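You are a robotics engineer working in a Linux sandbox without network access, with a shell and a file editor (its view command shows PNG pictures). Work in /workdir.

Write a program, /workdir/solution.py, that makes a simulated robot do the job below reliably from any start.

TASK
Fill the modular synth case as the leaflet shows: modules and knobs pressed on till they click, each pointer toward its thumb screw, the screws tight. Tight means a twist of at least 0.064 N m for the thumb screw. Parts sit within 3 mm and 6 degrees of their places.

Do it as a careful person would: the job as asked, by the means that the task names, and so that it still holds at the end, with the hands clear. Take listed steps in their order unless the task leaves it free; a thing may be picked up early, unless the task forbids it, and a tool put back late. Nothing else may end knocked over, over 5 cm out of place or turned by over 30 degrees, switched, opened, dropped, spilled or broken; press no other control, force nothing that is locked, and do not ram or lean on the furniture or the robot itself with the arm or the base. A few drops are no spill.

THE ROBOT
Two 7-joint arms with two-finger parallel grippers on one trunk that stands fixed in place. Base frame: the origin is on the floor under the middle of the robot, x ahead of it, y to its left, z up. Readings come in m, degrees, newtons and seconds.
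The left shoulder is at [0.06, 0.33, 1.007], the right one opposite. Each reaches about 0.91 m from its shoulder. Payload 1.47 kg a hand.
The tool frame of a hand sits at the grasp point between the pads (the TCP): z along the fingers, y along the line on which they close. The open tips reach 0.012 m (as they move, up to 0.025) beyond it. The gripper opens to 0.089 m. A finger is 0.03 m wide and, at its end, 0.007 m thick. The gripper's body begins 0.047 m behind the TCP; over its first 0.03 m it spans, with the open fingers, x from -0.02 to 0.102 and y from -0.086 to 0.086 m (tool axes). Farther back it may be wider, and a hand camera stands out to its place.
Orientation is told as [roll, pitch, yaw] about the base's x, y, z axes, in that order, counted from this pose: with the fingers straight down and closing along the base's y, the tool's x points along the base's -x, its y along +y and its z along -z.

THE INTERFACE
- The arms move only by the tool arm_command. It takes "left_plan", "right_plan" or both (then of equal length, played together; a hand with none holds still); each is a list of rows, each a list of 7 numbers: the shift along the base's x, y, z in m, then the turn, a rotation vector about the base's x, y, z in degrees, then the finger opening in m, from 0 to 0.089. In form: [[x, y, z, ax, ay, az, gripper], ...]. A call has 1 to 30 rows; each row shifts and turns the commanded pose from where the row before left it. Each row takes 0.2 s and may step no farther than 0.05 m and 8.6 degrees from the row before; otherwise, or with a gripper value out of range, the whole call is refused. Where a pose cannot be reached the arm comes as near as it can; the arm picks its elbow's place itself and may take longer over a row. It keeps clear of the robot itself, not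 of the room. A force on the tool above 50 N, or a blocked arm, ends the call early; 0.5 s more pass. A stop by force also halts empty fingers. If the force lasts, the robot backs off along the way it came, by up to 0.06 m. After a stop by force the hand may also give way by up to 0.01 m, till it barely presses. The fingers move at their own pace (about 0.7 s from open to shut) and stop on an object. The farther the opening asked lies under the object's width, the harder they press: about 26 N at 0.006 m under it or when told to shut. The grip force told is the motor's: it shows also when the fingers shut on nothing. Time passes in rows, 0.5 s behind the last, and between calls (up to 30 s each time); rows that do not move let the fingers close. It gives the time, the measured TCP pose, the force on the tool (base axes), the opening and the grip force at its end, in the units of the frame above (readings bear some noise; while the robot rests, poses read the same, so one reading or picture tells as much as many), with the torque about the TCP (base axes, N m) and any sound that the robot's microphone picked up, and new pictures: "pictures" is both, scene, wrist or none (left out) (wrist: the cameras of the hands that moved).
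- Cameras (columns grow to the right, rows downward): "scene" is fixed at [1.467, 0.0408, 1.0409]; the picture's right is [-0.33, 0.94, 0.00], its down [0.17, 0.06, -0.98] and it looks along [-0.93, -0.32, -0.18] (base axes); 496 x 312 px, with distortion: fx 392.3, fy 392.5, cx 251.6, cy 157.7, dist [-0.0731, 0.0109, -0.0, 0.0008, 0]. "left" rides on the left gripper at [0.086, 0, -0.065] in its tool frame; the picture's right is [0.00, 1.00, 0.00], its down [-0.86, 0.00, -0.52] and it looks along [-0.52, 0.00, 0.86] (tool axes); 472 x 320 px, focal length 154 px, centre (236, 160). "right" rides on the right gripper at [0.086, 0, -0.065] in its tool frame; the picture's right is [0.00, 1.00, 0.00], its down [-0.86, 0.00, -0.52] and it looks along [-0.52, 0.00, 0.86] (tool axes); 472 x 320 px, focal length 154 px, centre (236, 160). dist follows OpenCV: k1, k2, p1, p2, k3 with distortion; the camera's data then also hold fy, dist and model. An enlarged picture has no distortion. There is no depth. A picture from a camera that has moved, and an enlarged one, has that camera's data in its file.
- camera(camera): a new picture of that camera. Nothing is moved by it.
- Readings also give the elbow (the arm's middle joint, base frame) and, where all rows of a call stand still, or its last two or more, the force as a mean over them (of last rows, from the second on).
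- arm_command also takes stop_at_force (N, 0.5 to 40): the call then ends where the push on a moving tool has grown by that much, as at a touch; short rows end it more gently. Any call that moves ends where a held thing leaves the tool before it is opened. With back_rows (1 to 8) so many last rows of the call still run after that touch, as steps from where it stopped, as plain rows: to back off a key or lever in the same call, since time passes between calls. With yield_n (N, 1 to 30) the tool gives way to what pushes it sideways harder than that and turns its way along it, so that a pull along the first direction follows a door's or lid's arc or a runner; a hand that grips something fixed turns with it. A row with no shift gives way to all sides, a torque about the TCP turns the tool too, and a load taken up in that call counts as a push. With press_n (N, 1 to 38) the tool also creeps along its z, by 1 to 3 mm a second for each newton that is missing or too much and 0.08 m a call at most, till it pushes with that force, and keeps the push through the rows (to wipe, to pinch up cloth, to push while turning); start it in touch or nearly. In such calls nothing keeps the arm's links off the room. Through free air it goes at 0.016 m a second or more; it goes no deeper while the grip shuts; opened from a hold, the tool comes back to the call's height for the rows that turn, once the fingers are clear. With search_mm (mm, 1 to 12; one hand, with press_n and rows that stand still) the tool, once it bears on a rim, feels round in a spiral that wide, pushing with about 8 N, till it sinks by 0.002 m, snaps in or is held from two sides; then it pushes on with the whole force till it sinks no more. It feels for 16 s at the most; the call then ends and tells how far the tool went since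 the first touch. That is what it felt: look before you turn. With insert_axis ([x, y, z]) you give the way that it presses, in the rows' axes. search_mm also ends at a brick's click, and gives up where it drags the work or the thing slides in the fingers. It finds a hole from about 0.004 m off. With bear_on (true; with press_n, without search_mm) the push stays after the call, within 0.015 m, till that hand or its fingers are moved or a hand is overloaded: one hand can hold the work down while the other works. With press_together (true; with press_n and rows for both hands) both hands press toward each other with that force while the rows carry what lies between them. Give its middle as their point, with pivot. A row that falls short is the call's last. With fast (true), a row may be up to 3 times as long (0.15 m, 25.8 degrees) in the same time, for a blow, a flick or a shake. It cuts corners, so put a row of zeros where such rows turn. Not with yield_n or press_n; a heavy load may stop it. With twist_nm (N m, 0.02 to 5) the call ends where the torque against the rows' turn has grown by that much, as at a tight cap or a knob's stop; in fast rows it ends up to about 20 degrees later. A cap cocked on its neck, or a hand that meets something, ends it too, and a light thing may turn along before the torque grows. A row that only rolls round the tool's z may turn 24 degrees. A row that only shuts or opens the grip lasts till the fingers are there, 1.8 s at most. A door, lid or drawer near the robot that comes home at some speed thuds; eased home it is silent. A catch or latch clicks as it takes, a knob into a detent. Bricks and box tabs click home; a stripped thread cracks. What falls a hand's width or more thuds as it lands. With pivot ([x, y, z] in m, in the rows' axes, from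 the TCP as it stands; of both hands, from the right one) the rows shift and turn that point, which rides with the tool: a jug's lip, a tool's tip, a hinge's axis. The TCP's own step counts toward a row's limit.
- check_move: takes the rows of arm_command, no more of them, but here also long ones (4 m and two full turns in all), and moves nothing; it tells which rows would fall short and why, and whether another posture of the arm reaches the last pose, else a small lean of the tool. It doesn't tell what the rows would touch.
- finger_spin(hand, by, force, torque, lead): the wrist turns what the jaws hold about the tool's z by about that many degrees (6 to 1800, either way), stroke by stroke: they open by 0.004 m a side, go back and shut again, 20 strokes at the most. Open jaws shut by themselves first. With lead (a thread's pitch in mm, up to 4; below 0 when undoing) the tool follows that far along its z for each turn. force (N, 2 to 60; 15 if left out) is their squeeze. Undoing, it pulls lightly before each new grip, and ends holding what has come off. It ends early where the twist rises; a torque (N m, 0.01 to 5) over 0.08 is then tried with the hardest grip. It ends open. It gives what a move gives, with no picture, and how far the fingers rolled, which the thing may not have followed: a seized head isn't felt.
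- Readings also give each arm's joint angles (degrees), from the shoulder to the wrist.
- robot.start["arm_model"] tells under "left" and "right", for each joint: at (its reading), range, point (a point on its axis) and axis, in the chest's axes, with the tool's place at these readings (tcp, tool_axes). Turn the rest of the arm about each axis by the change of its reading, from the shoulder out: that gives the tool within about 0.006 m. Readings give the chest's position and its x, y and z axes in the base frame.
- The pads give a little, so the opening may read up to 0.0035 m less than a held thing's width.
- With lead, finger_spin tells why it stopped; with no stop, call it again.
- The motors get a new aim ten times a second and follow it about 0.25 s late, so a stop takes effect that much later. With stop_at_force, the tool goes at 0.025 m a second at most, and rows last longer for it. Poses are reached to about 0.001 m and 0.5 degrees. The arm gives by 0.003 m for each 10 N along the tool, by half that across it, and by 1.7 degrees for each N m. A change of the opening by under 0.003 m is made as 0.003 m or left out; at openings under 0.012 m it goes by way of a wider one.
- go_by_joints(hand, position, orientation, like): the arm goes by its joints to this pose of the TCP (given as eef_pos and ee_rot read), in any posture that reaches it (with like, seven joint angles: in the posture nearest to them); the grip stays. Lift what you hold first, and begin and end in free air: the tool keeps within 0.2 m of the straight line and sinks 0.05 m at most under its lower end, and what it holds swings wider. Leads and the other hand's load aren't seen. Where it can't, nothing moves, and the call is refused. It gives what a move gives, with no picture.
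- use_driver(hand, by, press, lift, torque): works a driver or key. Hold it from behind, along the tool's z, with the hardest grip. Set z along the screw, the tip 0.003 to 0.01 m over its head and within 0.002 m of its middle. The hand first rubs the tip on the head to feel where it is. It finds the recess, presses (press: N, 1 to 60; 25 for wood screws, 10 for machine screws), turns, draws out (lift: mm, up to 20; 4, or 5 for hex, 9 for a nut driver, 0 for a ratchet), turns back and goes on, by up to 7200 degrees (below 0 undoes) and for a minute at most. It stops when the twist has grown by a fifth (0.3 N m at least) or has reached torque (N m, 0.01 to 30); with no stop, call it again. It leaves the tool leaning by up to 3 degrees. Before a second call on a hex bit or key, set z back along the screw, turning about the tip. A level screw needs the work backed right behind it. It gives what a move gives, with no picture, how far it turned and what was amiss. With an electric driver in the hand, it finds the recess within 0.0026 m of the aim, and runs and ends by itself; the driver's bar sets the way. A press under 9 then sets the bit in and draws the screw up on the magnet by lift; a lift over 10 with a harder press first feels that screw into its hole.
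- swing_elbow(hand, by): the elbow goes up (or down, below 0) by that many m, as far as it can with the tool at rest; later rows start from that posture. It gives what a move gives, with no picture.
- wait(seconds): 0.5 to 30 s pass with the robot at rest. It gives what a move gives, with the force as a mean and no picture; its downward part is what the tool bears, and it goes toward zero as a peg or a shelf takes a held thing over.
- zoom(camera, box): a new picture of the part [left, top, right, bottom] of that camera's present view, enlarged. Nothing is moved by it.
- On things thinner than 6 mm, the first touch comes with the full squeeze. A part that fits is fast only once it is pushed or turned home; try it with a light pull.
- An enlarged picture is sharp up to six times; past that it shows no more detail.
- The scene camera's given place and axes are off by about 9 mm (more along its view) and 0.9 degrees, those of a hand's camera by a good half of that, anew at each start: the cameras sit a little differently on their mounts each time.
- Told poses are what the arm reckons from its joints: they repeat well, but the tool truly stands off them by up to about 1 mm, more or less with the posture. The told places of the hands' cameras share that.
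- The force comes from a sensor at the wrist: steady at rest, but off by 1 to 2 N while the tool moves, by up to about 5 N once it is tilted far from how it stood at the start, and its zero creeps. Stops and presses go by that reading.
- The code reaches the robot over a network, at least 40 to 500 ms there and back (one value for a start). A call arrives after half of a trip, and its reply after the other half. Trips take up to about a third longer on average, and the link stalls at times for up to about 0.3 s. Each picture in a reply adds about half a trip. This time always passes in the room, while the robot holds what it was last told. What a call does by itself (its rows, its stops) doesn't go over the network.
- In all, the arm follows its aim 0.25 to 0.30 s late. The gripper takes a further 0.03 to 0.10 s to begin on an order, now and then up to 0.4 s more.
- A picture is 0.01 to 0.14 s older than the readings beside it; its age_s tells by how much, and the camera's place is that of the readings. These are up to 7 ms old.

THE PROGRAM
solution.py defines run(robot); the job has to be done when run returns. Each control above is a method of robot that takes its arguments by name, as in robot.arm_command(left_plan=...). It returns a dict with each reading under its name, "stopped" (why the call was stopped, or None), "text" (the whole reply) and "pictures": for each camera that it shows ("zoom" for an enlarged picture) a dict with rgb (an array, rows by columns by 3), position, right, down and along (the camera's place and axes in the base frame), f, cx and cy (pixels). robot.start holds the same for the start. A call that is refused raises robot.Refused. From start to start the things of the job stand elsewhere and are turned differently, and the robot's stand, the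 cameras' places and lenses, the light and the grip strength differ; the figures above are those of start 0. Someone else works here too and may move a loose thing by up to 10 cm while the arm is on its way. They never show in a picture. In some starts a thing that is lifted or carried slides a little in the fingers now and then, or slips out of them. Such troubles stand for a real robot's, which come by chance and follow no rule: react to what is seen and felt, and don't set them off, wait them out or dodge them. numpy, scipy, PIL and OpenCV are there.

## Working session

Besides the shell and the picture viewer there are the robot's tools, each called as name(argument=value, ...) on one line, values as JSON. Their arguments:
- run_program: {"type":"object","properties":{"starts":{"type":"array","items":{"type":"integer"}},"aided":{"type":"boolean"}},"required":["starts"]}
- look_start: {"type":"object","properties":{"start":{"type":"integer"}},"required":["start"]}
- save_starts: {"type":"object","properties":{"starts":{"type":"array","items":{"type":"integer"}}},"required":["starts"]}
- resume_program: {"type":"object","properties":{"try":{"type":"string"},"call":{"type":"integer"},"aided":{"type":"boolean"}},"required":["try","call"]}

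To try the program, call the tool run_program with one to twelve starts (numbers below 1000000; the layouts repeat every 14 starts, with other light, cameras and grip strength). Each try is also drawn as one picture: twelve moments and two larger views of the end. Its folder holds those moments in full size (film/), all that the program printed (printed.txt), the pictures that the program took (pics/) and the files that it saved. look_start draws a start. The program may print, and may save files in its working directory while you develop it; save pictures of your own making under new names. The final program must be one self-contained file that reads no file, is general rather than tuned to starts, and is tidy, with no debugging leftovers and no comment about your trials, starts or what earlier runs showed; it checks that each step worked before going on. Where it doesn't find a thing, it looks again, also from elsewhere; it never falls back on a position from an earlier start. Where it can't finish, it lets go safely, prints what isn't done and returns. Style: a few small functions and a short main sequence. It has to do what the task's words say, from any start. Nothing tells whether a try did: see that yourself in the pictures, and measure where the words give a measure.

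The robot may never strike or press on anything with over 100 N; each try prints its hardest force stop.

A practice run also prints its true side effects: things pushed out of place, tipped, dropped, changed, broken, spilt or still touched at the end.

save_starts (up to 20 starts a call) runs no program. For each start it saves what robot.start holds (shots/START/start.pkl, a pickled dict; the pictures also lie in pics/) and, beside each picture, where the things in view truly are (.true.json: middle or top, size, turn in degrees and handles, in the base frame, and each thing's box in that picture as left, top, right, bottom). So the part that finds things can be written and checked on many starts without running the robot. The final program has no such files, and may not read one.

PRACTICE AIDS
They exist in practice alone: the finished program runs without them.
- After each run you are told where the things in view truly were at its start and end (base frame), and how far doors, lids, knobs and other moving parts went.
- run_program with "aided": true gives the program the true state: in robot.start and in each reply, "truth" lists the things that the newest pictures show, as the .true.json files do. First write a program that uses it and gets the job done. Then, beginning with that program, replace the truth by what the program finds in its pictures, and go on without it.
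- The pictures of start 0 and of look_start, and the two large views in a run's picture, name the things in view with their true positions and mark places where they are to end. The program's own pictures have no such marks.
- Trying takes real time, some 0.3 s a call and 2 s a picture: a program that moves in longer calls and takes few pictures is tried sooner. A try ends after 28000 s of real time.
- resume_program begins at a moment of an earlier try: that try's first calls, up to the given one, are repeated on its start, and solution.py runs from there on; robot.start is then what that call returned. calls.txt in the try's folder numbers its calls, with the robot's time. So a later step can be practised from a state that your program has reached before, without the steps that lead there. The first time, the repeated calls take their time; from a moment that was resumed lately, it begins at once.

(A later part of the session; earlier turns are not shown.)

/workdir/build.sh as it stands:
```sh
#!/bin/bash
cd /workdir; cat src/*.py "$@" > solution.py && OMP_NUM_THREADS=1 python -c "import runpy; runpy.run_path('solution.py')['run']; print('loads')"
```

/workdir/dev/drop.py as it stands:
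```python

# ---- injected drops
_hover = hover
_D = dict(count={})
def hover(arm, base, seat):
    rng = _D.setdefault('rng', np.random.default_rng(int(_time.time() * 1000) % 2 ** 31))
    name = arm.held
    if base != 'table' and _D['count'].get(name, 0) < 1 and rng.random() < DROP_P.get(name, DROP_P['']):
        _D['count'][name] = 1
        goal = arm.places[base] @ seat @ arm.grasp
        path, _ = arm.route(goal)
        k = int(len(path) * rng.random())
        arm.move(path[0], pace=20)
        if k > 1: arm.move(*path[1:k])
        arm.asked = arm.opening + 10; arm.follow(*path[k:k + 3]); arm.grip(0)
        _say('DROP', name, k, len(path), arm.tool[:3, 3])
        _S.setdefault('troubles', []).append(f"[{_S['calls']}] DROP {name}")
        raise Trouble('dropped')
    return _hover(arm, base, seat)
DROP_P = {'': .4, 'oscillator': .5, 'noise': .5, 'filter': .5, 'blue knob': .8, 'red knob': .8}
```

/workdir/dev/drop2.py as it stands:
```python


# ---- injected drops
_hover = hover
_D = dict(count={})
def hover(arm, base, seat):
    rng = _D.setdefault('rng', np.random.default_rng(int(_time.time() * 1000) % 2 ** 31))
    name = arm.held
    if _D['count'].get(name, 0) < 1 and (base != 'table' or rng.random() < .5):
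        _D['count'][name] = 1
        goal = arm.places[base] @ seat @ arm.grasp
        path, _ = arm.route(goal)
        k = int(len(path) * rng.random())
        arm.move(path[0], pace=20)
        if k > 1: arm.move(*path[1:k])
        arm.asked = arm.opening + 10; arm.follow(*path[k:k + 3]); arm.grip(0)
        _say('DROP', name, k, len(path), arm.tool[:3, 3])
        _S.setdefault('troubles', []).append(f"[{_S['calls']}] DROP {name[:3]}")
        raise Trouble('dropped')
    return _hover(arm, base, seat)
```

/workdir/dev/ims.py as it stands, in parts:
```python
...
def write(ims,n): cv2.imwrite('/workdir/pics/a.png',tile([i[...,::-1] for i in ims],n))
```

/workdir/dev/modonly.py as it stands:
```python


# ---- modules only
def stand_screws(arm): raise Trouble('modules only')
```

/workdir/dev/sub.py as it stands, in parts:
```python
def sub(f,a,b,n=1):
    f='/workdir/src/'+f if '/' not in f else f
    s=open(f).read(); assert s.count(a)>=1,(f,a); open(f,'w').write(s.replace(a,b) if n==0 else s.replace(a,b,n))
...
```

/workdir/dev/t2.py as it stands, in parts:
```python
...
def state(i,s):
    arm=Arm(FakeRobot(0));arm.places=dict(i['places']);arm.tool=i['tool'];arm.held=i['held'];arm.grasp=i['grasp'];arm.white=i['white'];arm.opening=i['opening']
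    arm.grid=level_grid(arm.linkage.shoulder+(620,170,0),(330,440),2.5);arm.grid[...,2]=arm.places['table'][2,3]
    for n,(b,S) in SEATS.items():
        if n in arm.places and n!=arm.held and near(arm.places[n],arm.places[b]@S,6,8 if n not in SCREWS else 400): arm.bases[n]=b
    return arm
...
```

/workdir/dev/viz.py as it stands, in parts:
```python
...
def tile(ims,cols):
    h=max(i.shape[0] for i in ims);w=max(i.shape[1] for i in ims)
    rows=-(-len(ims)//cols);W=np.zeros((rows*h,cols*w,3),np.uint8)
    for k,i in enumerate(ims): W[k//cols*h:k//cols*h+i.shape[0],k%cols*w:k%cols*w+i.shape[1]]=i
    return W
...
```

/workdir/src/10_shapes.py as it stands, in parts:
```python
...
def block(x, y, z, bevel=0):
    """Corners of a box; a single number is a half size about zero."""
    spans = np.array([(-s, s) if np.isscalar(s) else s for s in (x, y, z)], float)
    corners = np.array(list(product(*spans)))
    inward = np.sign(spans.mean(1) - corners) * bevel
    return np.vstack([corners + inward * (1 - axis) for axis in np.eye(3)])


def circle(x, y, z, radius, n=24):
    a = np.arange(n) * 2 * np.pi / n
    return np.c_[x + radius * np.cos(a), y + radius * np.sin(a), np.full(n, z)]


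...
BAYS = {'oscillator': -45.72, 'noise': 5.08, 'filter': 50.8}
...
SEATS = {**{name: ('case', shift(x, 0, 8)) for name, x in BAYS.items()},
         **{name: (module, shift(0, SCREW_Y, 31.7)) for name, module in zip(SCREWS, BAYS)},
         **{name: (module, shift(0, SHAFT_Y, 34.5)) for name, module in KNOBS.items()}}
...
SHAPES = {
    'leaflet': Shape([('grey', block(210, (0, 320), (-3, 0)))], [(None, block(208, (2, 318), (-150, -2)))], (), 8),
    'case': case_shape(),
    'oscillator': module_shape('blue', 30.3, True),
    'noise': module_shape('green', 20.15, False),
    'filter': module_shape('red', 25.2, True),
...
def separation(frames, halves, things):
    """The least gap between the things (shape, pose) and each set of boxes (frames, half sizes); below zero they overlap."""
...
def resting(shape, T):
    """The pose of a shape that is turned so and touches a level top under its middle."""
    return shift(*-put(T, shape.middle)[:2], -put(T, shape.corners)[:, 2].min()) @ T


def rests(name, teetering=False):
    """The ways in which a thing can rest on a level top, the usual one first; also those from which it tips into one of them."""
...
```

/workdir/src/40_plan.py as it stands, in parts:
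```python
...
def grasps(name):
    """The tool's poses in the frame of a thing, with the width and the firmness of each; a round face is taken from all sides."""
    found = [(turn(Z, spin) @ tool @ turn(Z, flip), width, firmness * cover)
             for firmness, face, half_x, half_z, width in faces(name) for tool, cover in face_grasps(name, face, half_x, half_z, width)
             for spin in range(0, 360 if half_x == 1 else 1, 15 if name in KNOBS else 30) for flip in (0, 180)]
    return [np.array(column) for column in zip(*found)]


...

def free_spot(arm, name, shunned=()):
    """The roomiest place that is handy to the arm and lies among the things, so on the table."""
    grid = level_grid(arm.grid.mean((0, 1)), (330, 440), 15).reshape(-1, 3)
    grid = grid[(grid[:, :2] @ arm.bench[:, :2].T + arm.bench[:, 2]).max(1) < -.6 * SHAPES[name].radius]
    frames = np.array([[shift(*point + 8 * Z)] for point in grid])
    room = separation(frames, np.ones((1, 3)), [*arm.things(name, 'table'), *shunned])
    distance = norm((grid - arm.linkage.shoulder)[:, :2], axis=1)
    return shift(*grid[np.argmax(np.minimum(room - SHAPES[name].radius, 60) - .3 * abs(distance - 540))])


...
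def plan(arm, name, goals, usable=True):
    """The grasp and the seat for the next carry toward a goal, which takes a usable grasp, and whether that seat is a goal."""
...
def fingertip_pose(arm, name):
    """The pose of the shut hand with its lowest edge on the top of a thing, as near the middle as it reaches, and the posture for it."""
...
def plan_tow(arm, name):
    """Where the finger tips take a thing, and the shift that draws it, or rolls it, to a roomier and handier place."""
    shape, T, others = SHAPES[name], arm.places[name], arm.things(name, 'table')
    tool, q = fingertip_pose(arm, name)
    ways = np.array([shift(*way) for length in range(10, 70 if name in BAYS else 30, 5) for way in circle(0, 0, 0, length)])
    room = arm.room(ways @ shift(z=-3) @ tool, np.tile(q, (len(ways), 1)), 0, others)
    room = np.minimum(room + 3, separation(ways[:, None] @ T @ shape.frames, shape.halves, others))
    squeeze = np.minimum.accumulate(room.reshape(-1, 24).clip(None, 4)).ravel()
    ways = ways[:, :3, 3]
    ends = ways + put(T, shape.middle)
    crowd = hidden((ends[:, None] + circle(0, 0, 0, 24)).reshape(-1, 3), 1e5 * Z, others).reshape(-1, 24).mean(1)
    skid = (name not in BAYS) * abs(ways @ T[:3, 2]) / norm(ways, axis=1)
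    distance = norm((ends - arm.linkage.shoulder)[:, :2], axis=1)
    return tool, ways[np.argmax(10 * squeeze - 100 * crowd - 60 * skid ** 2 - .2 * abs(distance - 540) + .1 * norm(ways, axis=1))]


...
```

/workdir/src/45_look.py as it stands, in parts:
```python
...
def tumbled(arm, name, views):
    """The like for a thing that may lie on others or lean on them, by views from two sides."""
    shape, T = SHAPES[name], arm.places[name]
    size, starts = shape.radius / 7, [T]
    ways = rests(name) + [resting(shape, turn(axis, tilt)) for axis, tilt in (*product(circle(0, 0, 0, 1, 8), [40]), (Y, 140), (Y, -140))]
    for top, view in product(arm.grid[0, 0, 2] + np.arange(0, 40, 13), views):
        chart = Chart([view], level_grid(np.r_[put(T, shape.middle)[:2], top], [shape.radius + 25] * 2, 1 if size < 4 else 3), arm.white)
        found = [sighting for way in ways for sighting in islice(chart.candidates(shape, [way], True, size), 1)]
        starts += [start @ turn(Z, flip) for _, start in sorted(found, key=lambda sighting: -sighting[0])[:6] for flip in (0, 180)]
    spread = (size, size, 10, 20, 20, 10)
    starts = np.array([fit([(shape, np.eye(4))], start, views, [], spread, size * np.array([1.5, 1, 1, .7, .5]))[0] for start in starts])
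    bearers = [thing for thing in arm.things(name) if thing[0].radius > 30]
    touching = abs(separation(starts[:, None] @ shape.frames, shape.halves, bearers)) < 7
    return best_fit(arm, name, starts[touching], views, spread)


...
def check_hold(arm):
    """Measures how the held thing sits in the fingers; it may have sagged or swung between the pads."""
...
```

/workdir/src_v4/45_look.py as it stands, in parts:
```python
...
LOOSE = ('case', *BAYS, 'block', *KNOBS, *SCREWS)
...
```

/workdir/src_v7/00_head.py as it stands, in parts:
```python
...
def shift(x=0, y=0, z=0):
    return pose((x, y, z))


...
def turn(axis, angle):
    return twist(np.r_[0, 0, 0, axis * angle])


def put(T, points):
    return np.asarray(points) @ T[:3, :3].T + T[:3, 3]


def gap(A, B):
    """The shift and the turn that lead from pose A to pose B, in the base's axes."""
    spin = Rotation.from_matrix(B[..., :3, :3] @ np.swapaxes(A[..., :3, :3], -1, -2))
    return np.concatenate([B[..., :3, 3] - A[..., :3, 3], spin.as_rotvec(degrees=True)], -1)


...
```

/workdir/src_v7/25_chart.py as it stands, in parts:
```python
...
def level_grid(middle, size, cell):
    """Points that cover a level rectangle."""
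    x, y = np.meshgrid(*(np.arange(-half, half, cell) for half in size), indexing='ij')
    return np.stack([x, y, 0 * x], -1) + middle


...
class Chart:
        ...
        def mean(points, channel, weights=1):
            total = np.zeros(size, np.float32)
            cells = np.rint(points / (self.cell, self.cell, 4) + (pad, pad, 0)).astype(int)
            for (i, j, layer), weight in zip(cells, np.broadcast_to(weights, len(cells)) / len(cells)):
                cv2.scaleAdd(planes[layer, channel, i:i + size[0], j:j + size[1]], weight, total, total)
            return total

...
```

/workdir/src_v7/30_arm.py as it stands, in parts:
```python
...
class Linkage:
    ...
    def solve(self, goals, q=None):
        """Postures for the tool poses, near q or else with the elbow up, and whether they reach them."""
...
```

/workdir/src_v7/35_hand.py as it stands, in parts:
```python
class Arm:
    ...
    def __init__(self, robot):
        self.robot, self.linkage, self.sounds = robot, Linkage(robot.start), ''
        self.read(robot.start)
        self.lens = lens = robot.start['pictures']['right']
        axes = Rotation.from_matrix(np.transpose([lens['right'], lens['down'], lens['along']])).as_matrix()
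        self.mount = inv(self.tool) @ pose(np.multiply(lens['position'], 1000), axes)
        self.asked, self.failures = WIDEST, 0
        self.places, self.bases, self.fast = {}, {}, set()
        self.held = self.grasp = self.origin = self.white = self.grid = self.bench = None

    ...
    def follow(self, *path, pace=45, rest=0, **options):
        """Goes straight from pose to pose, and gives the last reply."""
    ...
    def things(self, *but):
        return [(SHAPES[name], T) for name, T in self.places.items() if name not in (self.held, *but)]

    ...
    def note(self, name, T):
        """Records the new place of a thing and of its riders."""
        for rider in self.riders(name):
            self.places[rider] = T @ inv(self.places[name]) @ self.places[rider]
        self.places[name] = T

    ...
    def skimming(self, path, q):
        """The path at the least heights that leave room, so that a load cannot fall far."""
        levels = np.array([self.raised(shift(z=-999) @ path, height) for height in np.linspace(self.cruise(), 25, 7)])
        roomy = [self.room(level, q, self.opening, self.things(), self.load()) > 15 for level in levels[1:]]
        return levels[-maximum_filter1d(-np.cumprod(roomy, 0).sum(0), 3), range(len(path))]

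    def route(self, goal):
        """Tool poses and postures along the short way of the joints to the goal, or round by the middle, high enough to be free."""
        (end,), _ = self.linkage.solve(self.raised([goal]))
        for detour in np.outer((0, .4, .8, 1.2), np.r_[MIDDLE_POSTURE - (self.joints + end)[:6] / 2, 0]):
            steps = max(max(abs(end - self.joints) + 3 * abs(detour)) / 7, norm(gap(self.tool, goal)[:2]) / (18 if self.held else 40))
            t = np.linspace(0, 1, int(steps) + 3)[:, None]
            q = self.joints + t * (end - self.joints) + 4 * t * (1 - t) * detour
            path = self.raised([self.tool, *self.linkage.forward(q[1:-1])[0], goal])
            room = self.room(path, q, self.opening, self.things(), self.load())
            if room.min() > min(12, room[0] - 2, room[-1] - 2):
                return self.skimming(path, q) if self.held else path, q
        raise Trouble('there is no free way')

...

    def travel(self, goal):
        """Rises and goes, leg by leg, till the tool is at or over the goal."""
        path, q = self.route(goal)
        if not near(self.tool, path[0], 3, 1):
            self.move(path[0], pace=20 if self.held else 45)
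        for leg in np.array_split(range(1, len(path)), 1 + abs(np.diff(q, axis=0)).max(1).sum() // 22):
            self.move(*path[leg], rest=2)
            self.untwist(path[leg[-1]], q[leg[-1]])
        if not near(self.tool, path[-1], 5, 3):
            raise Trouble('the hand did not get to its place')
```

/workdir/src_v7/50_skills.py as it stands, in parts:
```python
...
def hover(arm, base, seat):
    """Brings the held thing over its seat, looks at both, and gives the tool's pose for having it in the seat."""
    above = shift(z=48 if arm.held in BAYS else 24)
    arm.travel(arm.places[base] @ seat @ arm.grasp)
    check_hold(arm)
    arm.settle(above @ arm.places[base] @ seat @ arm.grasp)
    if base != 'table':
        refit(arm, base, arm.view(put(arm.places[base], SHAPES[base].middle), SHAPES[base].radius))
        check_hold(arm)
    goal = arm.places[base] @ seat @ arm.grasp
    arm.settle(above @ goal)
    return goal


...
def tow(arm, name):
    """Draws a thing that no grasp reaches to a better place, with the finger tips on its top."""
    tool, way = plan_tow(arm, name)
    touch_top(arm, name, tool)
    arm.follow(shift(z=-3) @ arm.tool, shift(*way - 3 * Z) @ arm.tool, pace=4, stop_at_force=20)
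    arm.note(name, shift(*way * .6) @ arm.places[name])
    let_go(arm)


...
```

```bash
cd /workdir && python - <<'E'
import sys; sys.path.insert(0,'dev')
from sub import *
sub('45_look.py',"""    ways = rests(name) + [resting(shape, turn(axis, tilt)) for axis, tilt in (*product(circle(0, 0, 0, 1, 8), [40]), (Y, 140), (Y, -140))]
""","""    tilts = [turn(axis, 40) for axis in circle(0, 0, 0, 1, 8)] + [turn(Y, angle) for angle in (140, 180, 220)]
    ways = rests(name) + [resting(shape, tilt) for tilt in tilts]
""")
sub('45_look.py',"""        starts += [start @ turn(Z, flip) for _, start in sorted(found, key=lambda sighting: -sighting[0])[:6] for flip in (0, 180)]
""","""        starts += [start for _, start in sorted(found, key=lambda sighting: -sighting[0])[:7]]
""")
sub('40_plan.py',"""    ways = np.array([shift(*way) for length in range(10, 70 if name in BAYS else 30, 5) for way in circle(0, 0, 0, length)])
    room = arm.room(ways @ shift(z=-3) @ tool, np.tile(q, (len(ways), 1)), 0, others)
""","""    ways = np.array([shift(*way) for length in range(10, 160 if name in BAYS else 30, 5) for way in circle(0, 0, 0, length)])
    q, reached = arm.linkage.solve(ways @ shift(z=-3) @ tool, q)
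    room = np.where(reached, arm.room(ways @ shift(z=-3) @ tool, q, 0, others), -99)
""")
E
./build.sh; cd dev; cat > t35.py <<'E'
from t2 import *
import time,re
def sim(run,s,n):
    I=ims(run,s);a=I[n];arm=state(a,0);arm.held=None;name=a['name'];arm.places[name]=a['T']
    first=I[min(I)]['places']
    arm.bench = ConvexHull(np.vstack([put(first[name], SHAPES[name].corners) for name in LOOSE])[:, :2]).equations
    out=[put(arm.places[name],SHAPES[name].middle)[:2].round()]
    for k in range(6):
        try:
            r=plan(arm,name,[SEATS[name]])
            if r: out.append(('ok',grasps(name)[1][r[0]],round(grasps(name)[2][r[0]],2),r[2]));break
            tool,way=plan_tow(arm,name)
        except Trouble as e: out.append(e);break
        arm.places[name]=shift(*way)@arm.places[name];out.append(put(arm.places[name],SHAPES[name].middle)[:2].round())
    print(run,s,n,name,*out,flush=True)
for c in [(40,401,110),(40,401,113),(40,401,137),(40,401,140),(40,405,132),(40,405,137),(40,413,131),(40,413,135),(33,205,105),(34,303,105)][int(sys.argv[1])::2]:
    try: sim(*c)
    except KeyError as e: print(c,e)
E
(OMP_NUM_THREADS=1 python t35.py 0 > /tmp/a0 2>&1 & OMP_NUM_THREADS=1 python t35.py 1 > /tmp/a1 2>&1; wait); cat /tmp/a0 /tmp/a1;  grep -B3 "tow " ../runs/033_start20[01]/trace.txt | grep -E "fit|tow" | cut -c1-150
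```

```text
loads
40 401 110 noise [ 919. -251.] [ 879. -401.] ('ok', np.int64(12), np.float64(0.27), True)
40 401 137 noise [ 916. -270.] [ 876. -121.] [ 736. -121.] ('ok', np.int64(32), np.float64(0.59), False)
40 405 132 noise [ 931. -322.] [ 931. -167.] [ 931. -302.] [ 931. -167.] [ 931. -302.] [ 931. -167.] [ 931. -302.]
40 413 131 noise [ 928. -352.] [ 888. -202.] [ 888. -322.] [ 888. -167.] [ 888. -322.] [ 888. -167.] [ 888. -322.]
33 205 105 noise [ 919. -252.] [ 879. -401.] ('ok', np.int64(12), np.float64(0.27), True)
40 401 113 noise [ 891. -318.] [ 891. -163.] [757. -86.] ('ok', np.int64(12), np.float64(0.38), True)
40 401 140 noise [ 895. -304.] [ 895. -149.] [ 740. -149.] ('ok', np.int64(32), np.float64(0.59), False)
40 405 137 noise [ 919. -287.] [ 919. -162.] [ 919. -307.] [ 919. -167.] [ 919. -307.] [ 919. -167.] [ 919. -307.]
40 413 135 noise [ 877. -308.] [ 877. -263.] [ 877. -323.] [ 877. -263.] [ 877. -323.] [ 877. -263.] [ 877. -323.]
34 303 105 noise [ 919. -250.] [ 879. -399.] ('ok', np.int64(12), np.float64(0.38), True)
../runs/033_start200/trace.txt-[123 t216]   fit 104 noise  0.82 [ 870.3 -127.6  748.4] d [-2.2 -0.  -0.5 -0.   0.   2.2]
../runs/033_start200/trace.txt:[123 t216] tow noise q [15. 58. -3. 49.  3. 57. -1.]
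../runs/033_start200/trace.txt-[136 t244]   fit 105 noise  0.97 [ 855.4 -151.9  748.6] d [12.7  3.4  0.2  0.  -0.  -3.6]
../runs/033_start200/trace.txt:[136 t244] tow noise q [14. 47. -2. 69.  2. 48. -1.]
../runs/033_start201/trace.txt-[110 t187]   fit 105 noise  0.89 [ 906.8 -160.1  748.1] d [-0.8 -0.  -0.   0.  -0.   2.7]
../runs/033_start201/trace.txt:[110 t187] tow noise q [16. 48. -6. 78.  8. 24. -5.]
```

```bash
cd /workdir/dev; cat > t36.py <<'E'
from t2 import *
def draw(run,s,n):
    I=ims(run,s);a=I[n];arm=state(a,0);arm.held=None;name=a['name'];arm.places[name]=T=a['T'];shape=SHAPES[name]
    im=np.full((600,600,3),255,np.uint8);px=lambda p:np.stack([300-(p[...,1]+200),1000-p[...,0]],-1).astype(np.int32)
    tool,q=fingertip_pose(arm,name);others=arm.things(name,'table')
    g=level_grid((0,0,0),(250,250),10).reshape(-1,3);ways=np.array([shift(*w) for w in g])
    q,reached=arm.linkage.solve(ways@shift(z=-3)@tool,q)
    room=arm.room(ways@shift(z=-3)@tool,q,0,others);sep=separation(ways[:,None]@T@shape.frames,shape.halves,others)
    for w,r,ro,se in zip(g,reached,room,sep):
        c=(200,200,200) if se<3 else (255,150,150) if ro<1 else (150,150,255) if not r else (0,200,0)
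        cv2.circle(im,tuple(px(w+put(T,shape.middle)).tolist()),3,c,-1)
    for nm,P in arm.places.items():
        if nm in('table','wall','fence'): continue
        for F,h in zip(SHAPES[nm].frames,SHAPES[nm].halves):
            cv2.polylines(im,[cv2.convexHull(px(put(P@F,block(*h))))],True,(0,0,0),1)
    cv2.putText(im,f'{s} {n} tilt {np.degrees(np.arccos(-tool[2,2])):.0f}',(4,16),0,.55,(0,0,0),2)
    return im
write([draw(*c) for c in [(40,405,132),(40,413,135),(40,401,110)]],3)
E
python t36.py
```

```text
(no output)
```

View /workdir/pics/a.png

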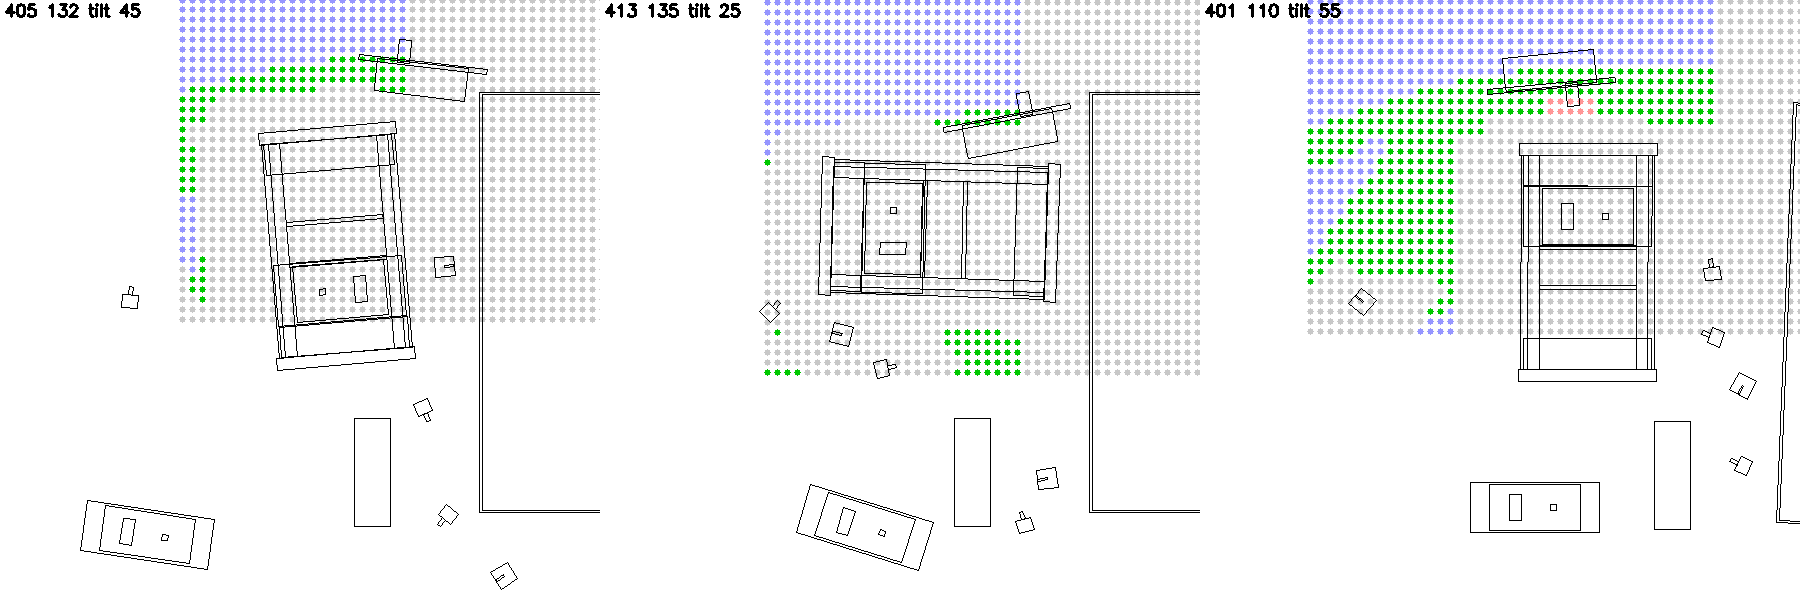

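```bash
cd /workdir && python - <<'E'
import sys; sys.path.insert(0,'dev')
from sub import *
sub('40_plan.py',"""    return tool, ways[np.argmax(10 * squeeze - 100 * crowd - 60 * skid ** 2 - .2 * abs(distance - 540) + .1 * norm(ways, axis=1))]
""","""    arm.dead_ends.append(put(T, shape.middle))
    novelty = norm(ends[:, None] - arm.dead_ends, axis=2).min(1)
    return tool, ways[np.argmax(10 * squeeze - 100 * crowd - 60 * skid ** 2 - .2 * abs(distance - 540) + .2 * novelty)]
""")
sub('30_arm.py',"self.places, self.bases, self.fast = {}, {}, set()","self.places, self.bases, self.fast, self.dead_ends = {}, {}, set(), []")
E
./build.sh; cd dev; sed -i 's/for k in range(6)/for k in range(12)/; s/(34,303,105)\]/(34,303,105),(33,200,104),(33,201,105)]/' t35.py; (OMP_NUM_THREADS=1 python t35.py 0 > /tmp/a0 2>&1 & OMP_NUM_THREADS=1 python t35.py 1 > /tmp/a1 2>&1; wait); cat /tmp/a0 /tmp/a1 | sed 's/np\.[a-z0-9]*//g'
```

```text
loads
Traceback (most recent call last):
  File "/workdir/dev/t35.py", line 17, in <module>
    try: sim(*c)
         ~~~^^^^
  File "/workdir/dev/t35.py", line 12, in sim
    tool,way=plan_tow(arm,name)
             ~~~~~~~~^^^^^^^^^^
  File "/workdir/src/40_plan.py", line 127, in plan_tow
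    arm.dead_ends.append(put(T, shape.middle))
    ^^^^^^^^^^^^^
AttributeError: 'Arm' object has no attribute 'dead_ends'
Traceback (most recent call last):
  File "/workdir/dev/t35.py", line 17, in <module>
    try: sim(*c)
         ~~~^^^^
  File "/workdir/dev/t35.py", line 12, in sim
    tool,way=plan_tow(arm,name)
             ~~~~~~~~^^^^^^^^^^
  File "/workdir/src/40_plan.py", line 127, in plan_tow
    arm.dead_ends.append(put(T, shape.middle))
    ^^^^^^^^^^^^^
AttributeError: 'Arm' object has no attribute 'dead_ends'Traceback (most recent call last):
  File "<stdin>", line 8, in <module>
  File "/workdir/dev/sub.py", line 3, in sub
    s=open(f).read(); assert s.count(a)>=1,(f,a); open(f,'w').write(s.replace(a,b) if n==0 else s.replace(a,b,n))
                             ^^^^^^^^^^^^^
AssertionError: ('/workdir/src/30_arm.py', 'self.places, self.bases, self.fast = {}, {}, set()')
```

```bash
cd /workdir && python - <<'E'
import sys; sys.path.insert(0,'dev')
from sub import *
sub('35_hand.py',"self.places, self.bases, self.fast = {}, {}, set()","self.places, self.bases, self.fast, self.dead_ends = {}, {}, set(), []")
E
./build.sh; cd dev; (OMP_NUM_THREADS=1 python t35.py 0 > /tmp/a0 2>&1 & OMP_NUM_THREADS=1 python t35.py 1 > /tmp/a1 2>&1; wait); cat /tmp/a0 /tmp/a1 | sed 's/np\.[a-z0-9]*//g'
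```

```text
loads
40 401 110 noise [ 919. -251.] [ 879. -401.] ('ok', (12), (0.27), True)
40 401 137 noise [ 916. -270.] [ 876. -121.] [ 736. -121.] ('ok', (32), (0.59), False)
40 405 132 noise [ 931. -322.] [ 931. -167.] [891. -18.] [741. -58.] ('ok', (32), (0.59), False)
40 413 131 noise [ 928. -352.] [ 888. -202.] [ 888. -282.] [ 877. -321.] [ 877. -301.] [ 877. -266.] [ 885. -237.] [ 885. -147.] [845.   3.] [690.   3.] ('ok', (32), (0.59), False)
33 205 105 noise [ 919. -252.] [ 879. -401.] ('ok', (12), (0.27), True)
33 200 104 noise [ 870. -128.] [ 843. -229.] ('ok', (32), (0.46), False)
40 401 113 noise [ 891. -318.] [ 891. -163.] [757. -86.] ('ok', (12), (0.38), True)
40 401 140 noise [ 895. -304.] [ 895. -149.] [ 740. -149.] ('ok', (32), (0.59), False)
40 405 137 noise [ 919. -287.] [ 919. -162.] [879. -13.] [745. -90.] ('ok', (32), (0.59), False)
40 413 135 noise [ 877. -308.] [ 877. -263.] [ 895. -195.] [ 873. -113.] [873. -53.] [723. -13.] ('ok', (32), (0.59), False)
34 303 105 noise [ 919. -250.] [ 879. -399.] ('ok', (12), (0.38), True)
33 201 105 noise [ 907. -160.] [ 801. -266.] ('ok', (12), (0.33), False)
```

```bash
cd /workdir && python - <<'E'
import sys; sys.path.insert(0,'dev')
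from sub import *
sub('40_plan.py',"""def free_spot(arm, name, shunned=()):
    \"\"\"The roomiest place that is handy to the arm and lies among the things, so on the table.\"\"\"
    grid = level_grid(arm.grid.mean((0, 1)), (330, 440), 15).reshape(-1, 3)
    grid = grid[(grid[:, :2] @ arm.bench[:, :2].T + arm.bench[:, 2]).max(1) < -.6 * SHAPES[name].radius]
""","""def astray(arm, points):
    \"\"\"How far the points lie outside the area that the things took up at first, where the table may end.\"\"\"
    return (points[:, :2] @ arm.bench[:, :2].T + arm.bench[:, 2]).max(1)


def free_spot(arm, name, shunned=()):
    \"\"\"The roomiest place on the table that is handy to the arm.\"\"\"
    grid = level_grid(arm.grid.mean((0, 1)), (330, 440), 15).reshape(-1, 3)
    grid = grid[astray(arm, grid) < -.6 * SHAPES[name].radius]
""")
sub('40_plan.py',"""    return tool, ways[np.argmax(10 * squeeze - 100 * crowd - 60 * skid ** 2 - .2 * abs(distance - 540) + .2 * novelty)]
""","""    risk = astray(arm, ends).clip(0) * (distance < 700)
    return tool, ways[np.argmax(10 * squeeze - 100 * crowd - 60 * skid ** 2 - .2 * abs(distance - 540) + .2 * novelty - risk)]
""")
sub('50_skills.py',"""    arm.follow(shift(z=-3) @ arm.tool, shift(*way - 3 * Z) @ arm.tool, pace=4, stop_at_force=20)
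    arm.note(name, shift(*way * .6) @ arm.places[name])
""","""    start = shift(z=-3) @ arm.tool
    arm.follow(start, shift(*way) @ start, pace=4, stop_at_force=20)
    arm.note(name, shift(*gap(start, arm.tool)[:2] * (1 if name in BAYS else .6)) @ arm.places[name])
""")
sub('35_hand.py',"""                return self.skimming(path, q) if self.held else path, q
""","""                return path, q
""")
sub('35_hand.py',"""    def travel(self, goal):
        \"\"\"Rises and goes, leg by leg, till the tool is at or over the goal.\"\"\"
        path, q = self.route(goal)
""","""    def travel(self, goal, skim=False):
        \"\"\"Rises and goes, leg by leg, till the tool is at or over the goal.\"\"\"
        path, q = self.route(goal)
        if skim:
            path = self.skimming(path, q)
""")
sub('50_skills.py',"""    arm.travel(arm.places[base] @ seat @ arm.grasp)
    check_hold(arm)""","""    arm.travel(arm.places[base] @ seat @ arm.grasp, skim=True)
    check_hold(arm)""")
sub('/workdir/dev/drop2.py',"path, _ = arm.route(goal)","path = arm.skimming(*arm.route(goal))")
E
grep -n "arm.route" dev/*.py | head; grep -n "travel(" src/*.py
```

```text
dev/drop.py:11:        path, _ = arm.route(goal)
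dev/drop2.py:12:        path = arm.skimming(*arm.route(goal))
dev/t22.py:15:  try: path,q=arm.route(G)
src/35_hand.py:158:    def travel(self, goal, skim=False):
src/45_look.py:19:        arm.travel(overhead(arm, azimuth, radius, tilt))
src/45_look.py:26:    arm.travel(shift(*arm.linkage.shoulder) @ turn(Z, 45) @ shift(700, 0, -40) @ lean(20, 45))
src/45_look.py:134:        arm.travel(tools[np.argmax(good * (1 + 2 * roomy + (q[:, 3] < 155)))])
src/50_skills.py:18:    arm.travel(above)
src/50_skills.py:50:    arm.travel(arm.places[base] @ seat @ arm.grasp, skim=True)
src/50_skills.py:70:    arm.travel(tool)
src/50_skills.py:117:        arm.travel(arm.places[name] @ arm.grasp)
src/60_main.py:71:        arm.travel(overhead(arm, 21, 480, 10))
```

```bash
cd /workdir && sed -i 's/path, _ = arm.route(goal)/path = arm.skimming(*arm.route(goal))/' dev/drop.py && ./build.sh dev/modonly.py dev/trace.py dev/drop2.py
```

```text
loads
```

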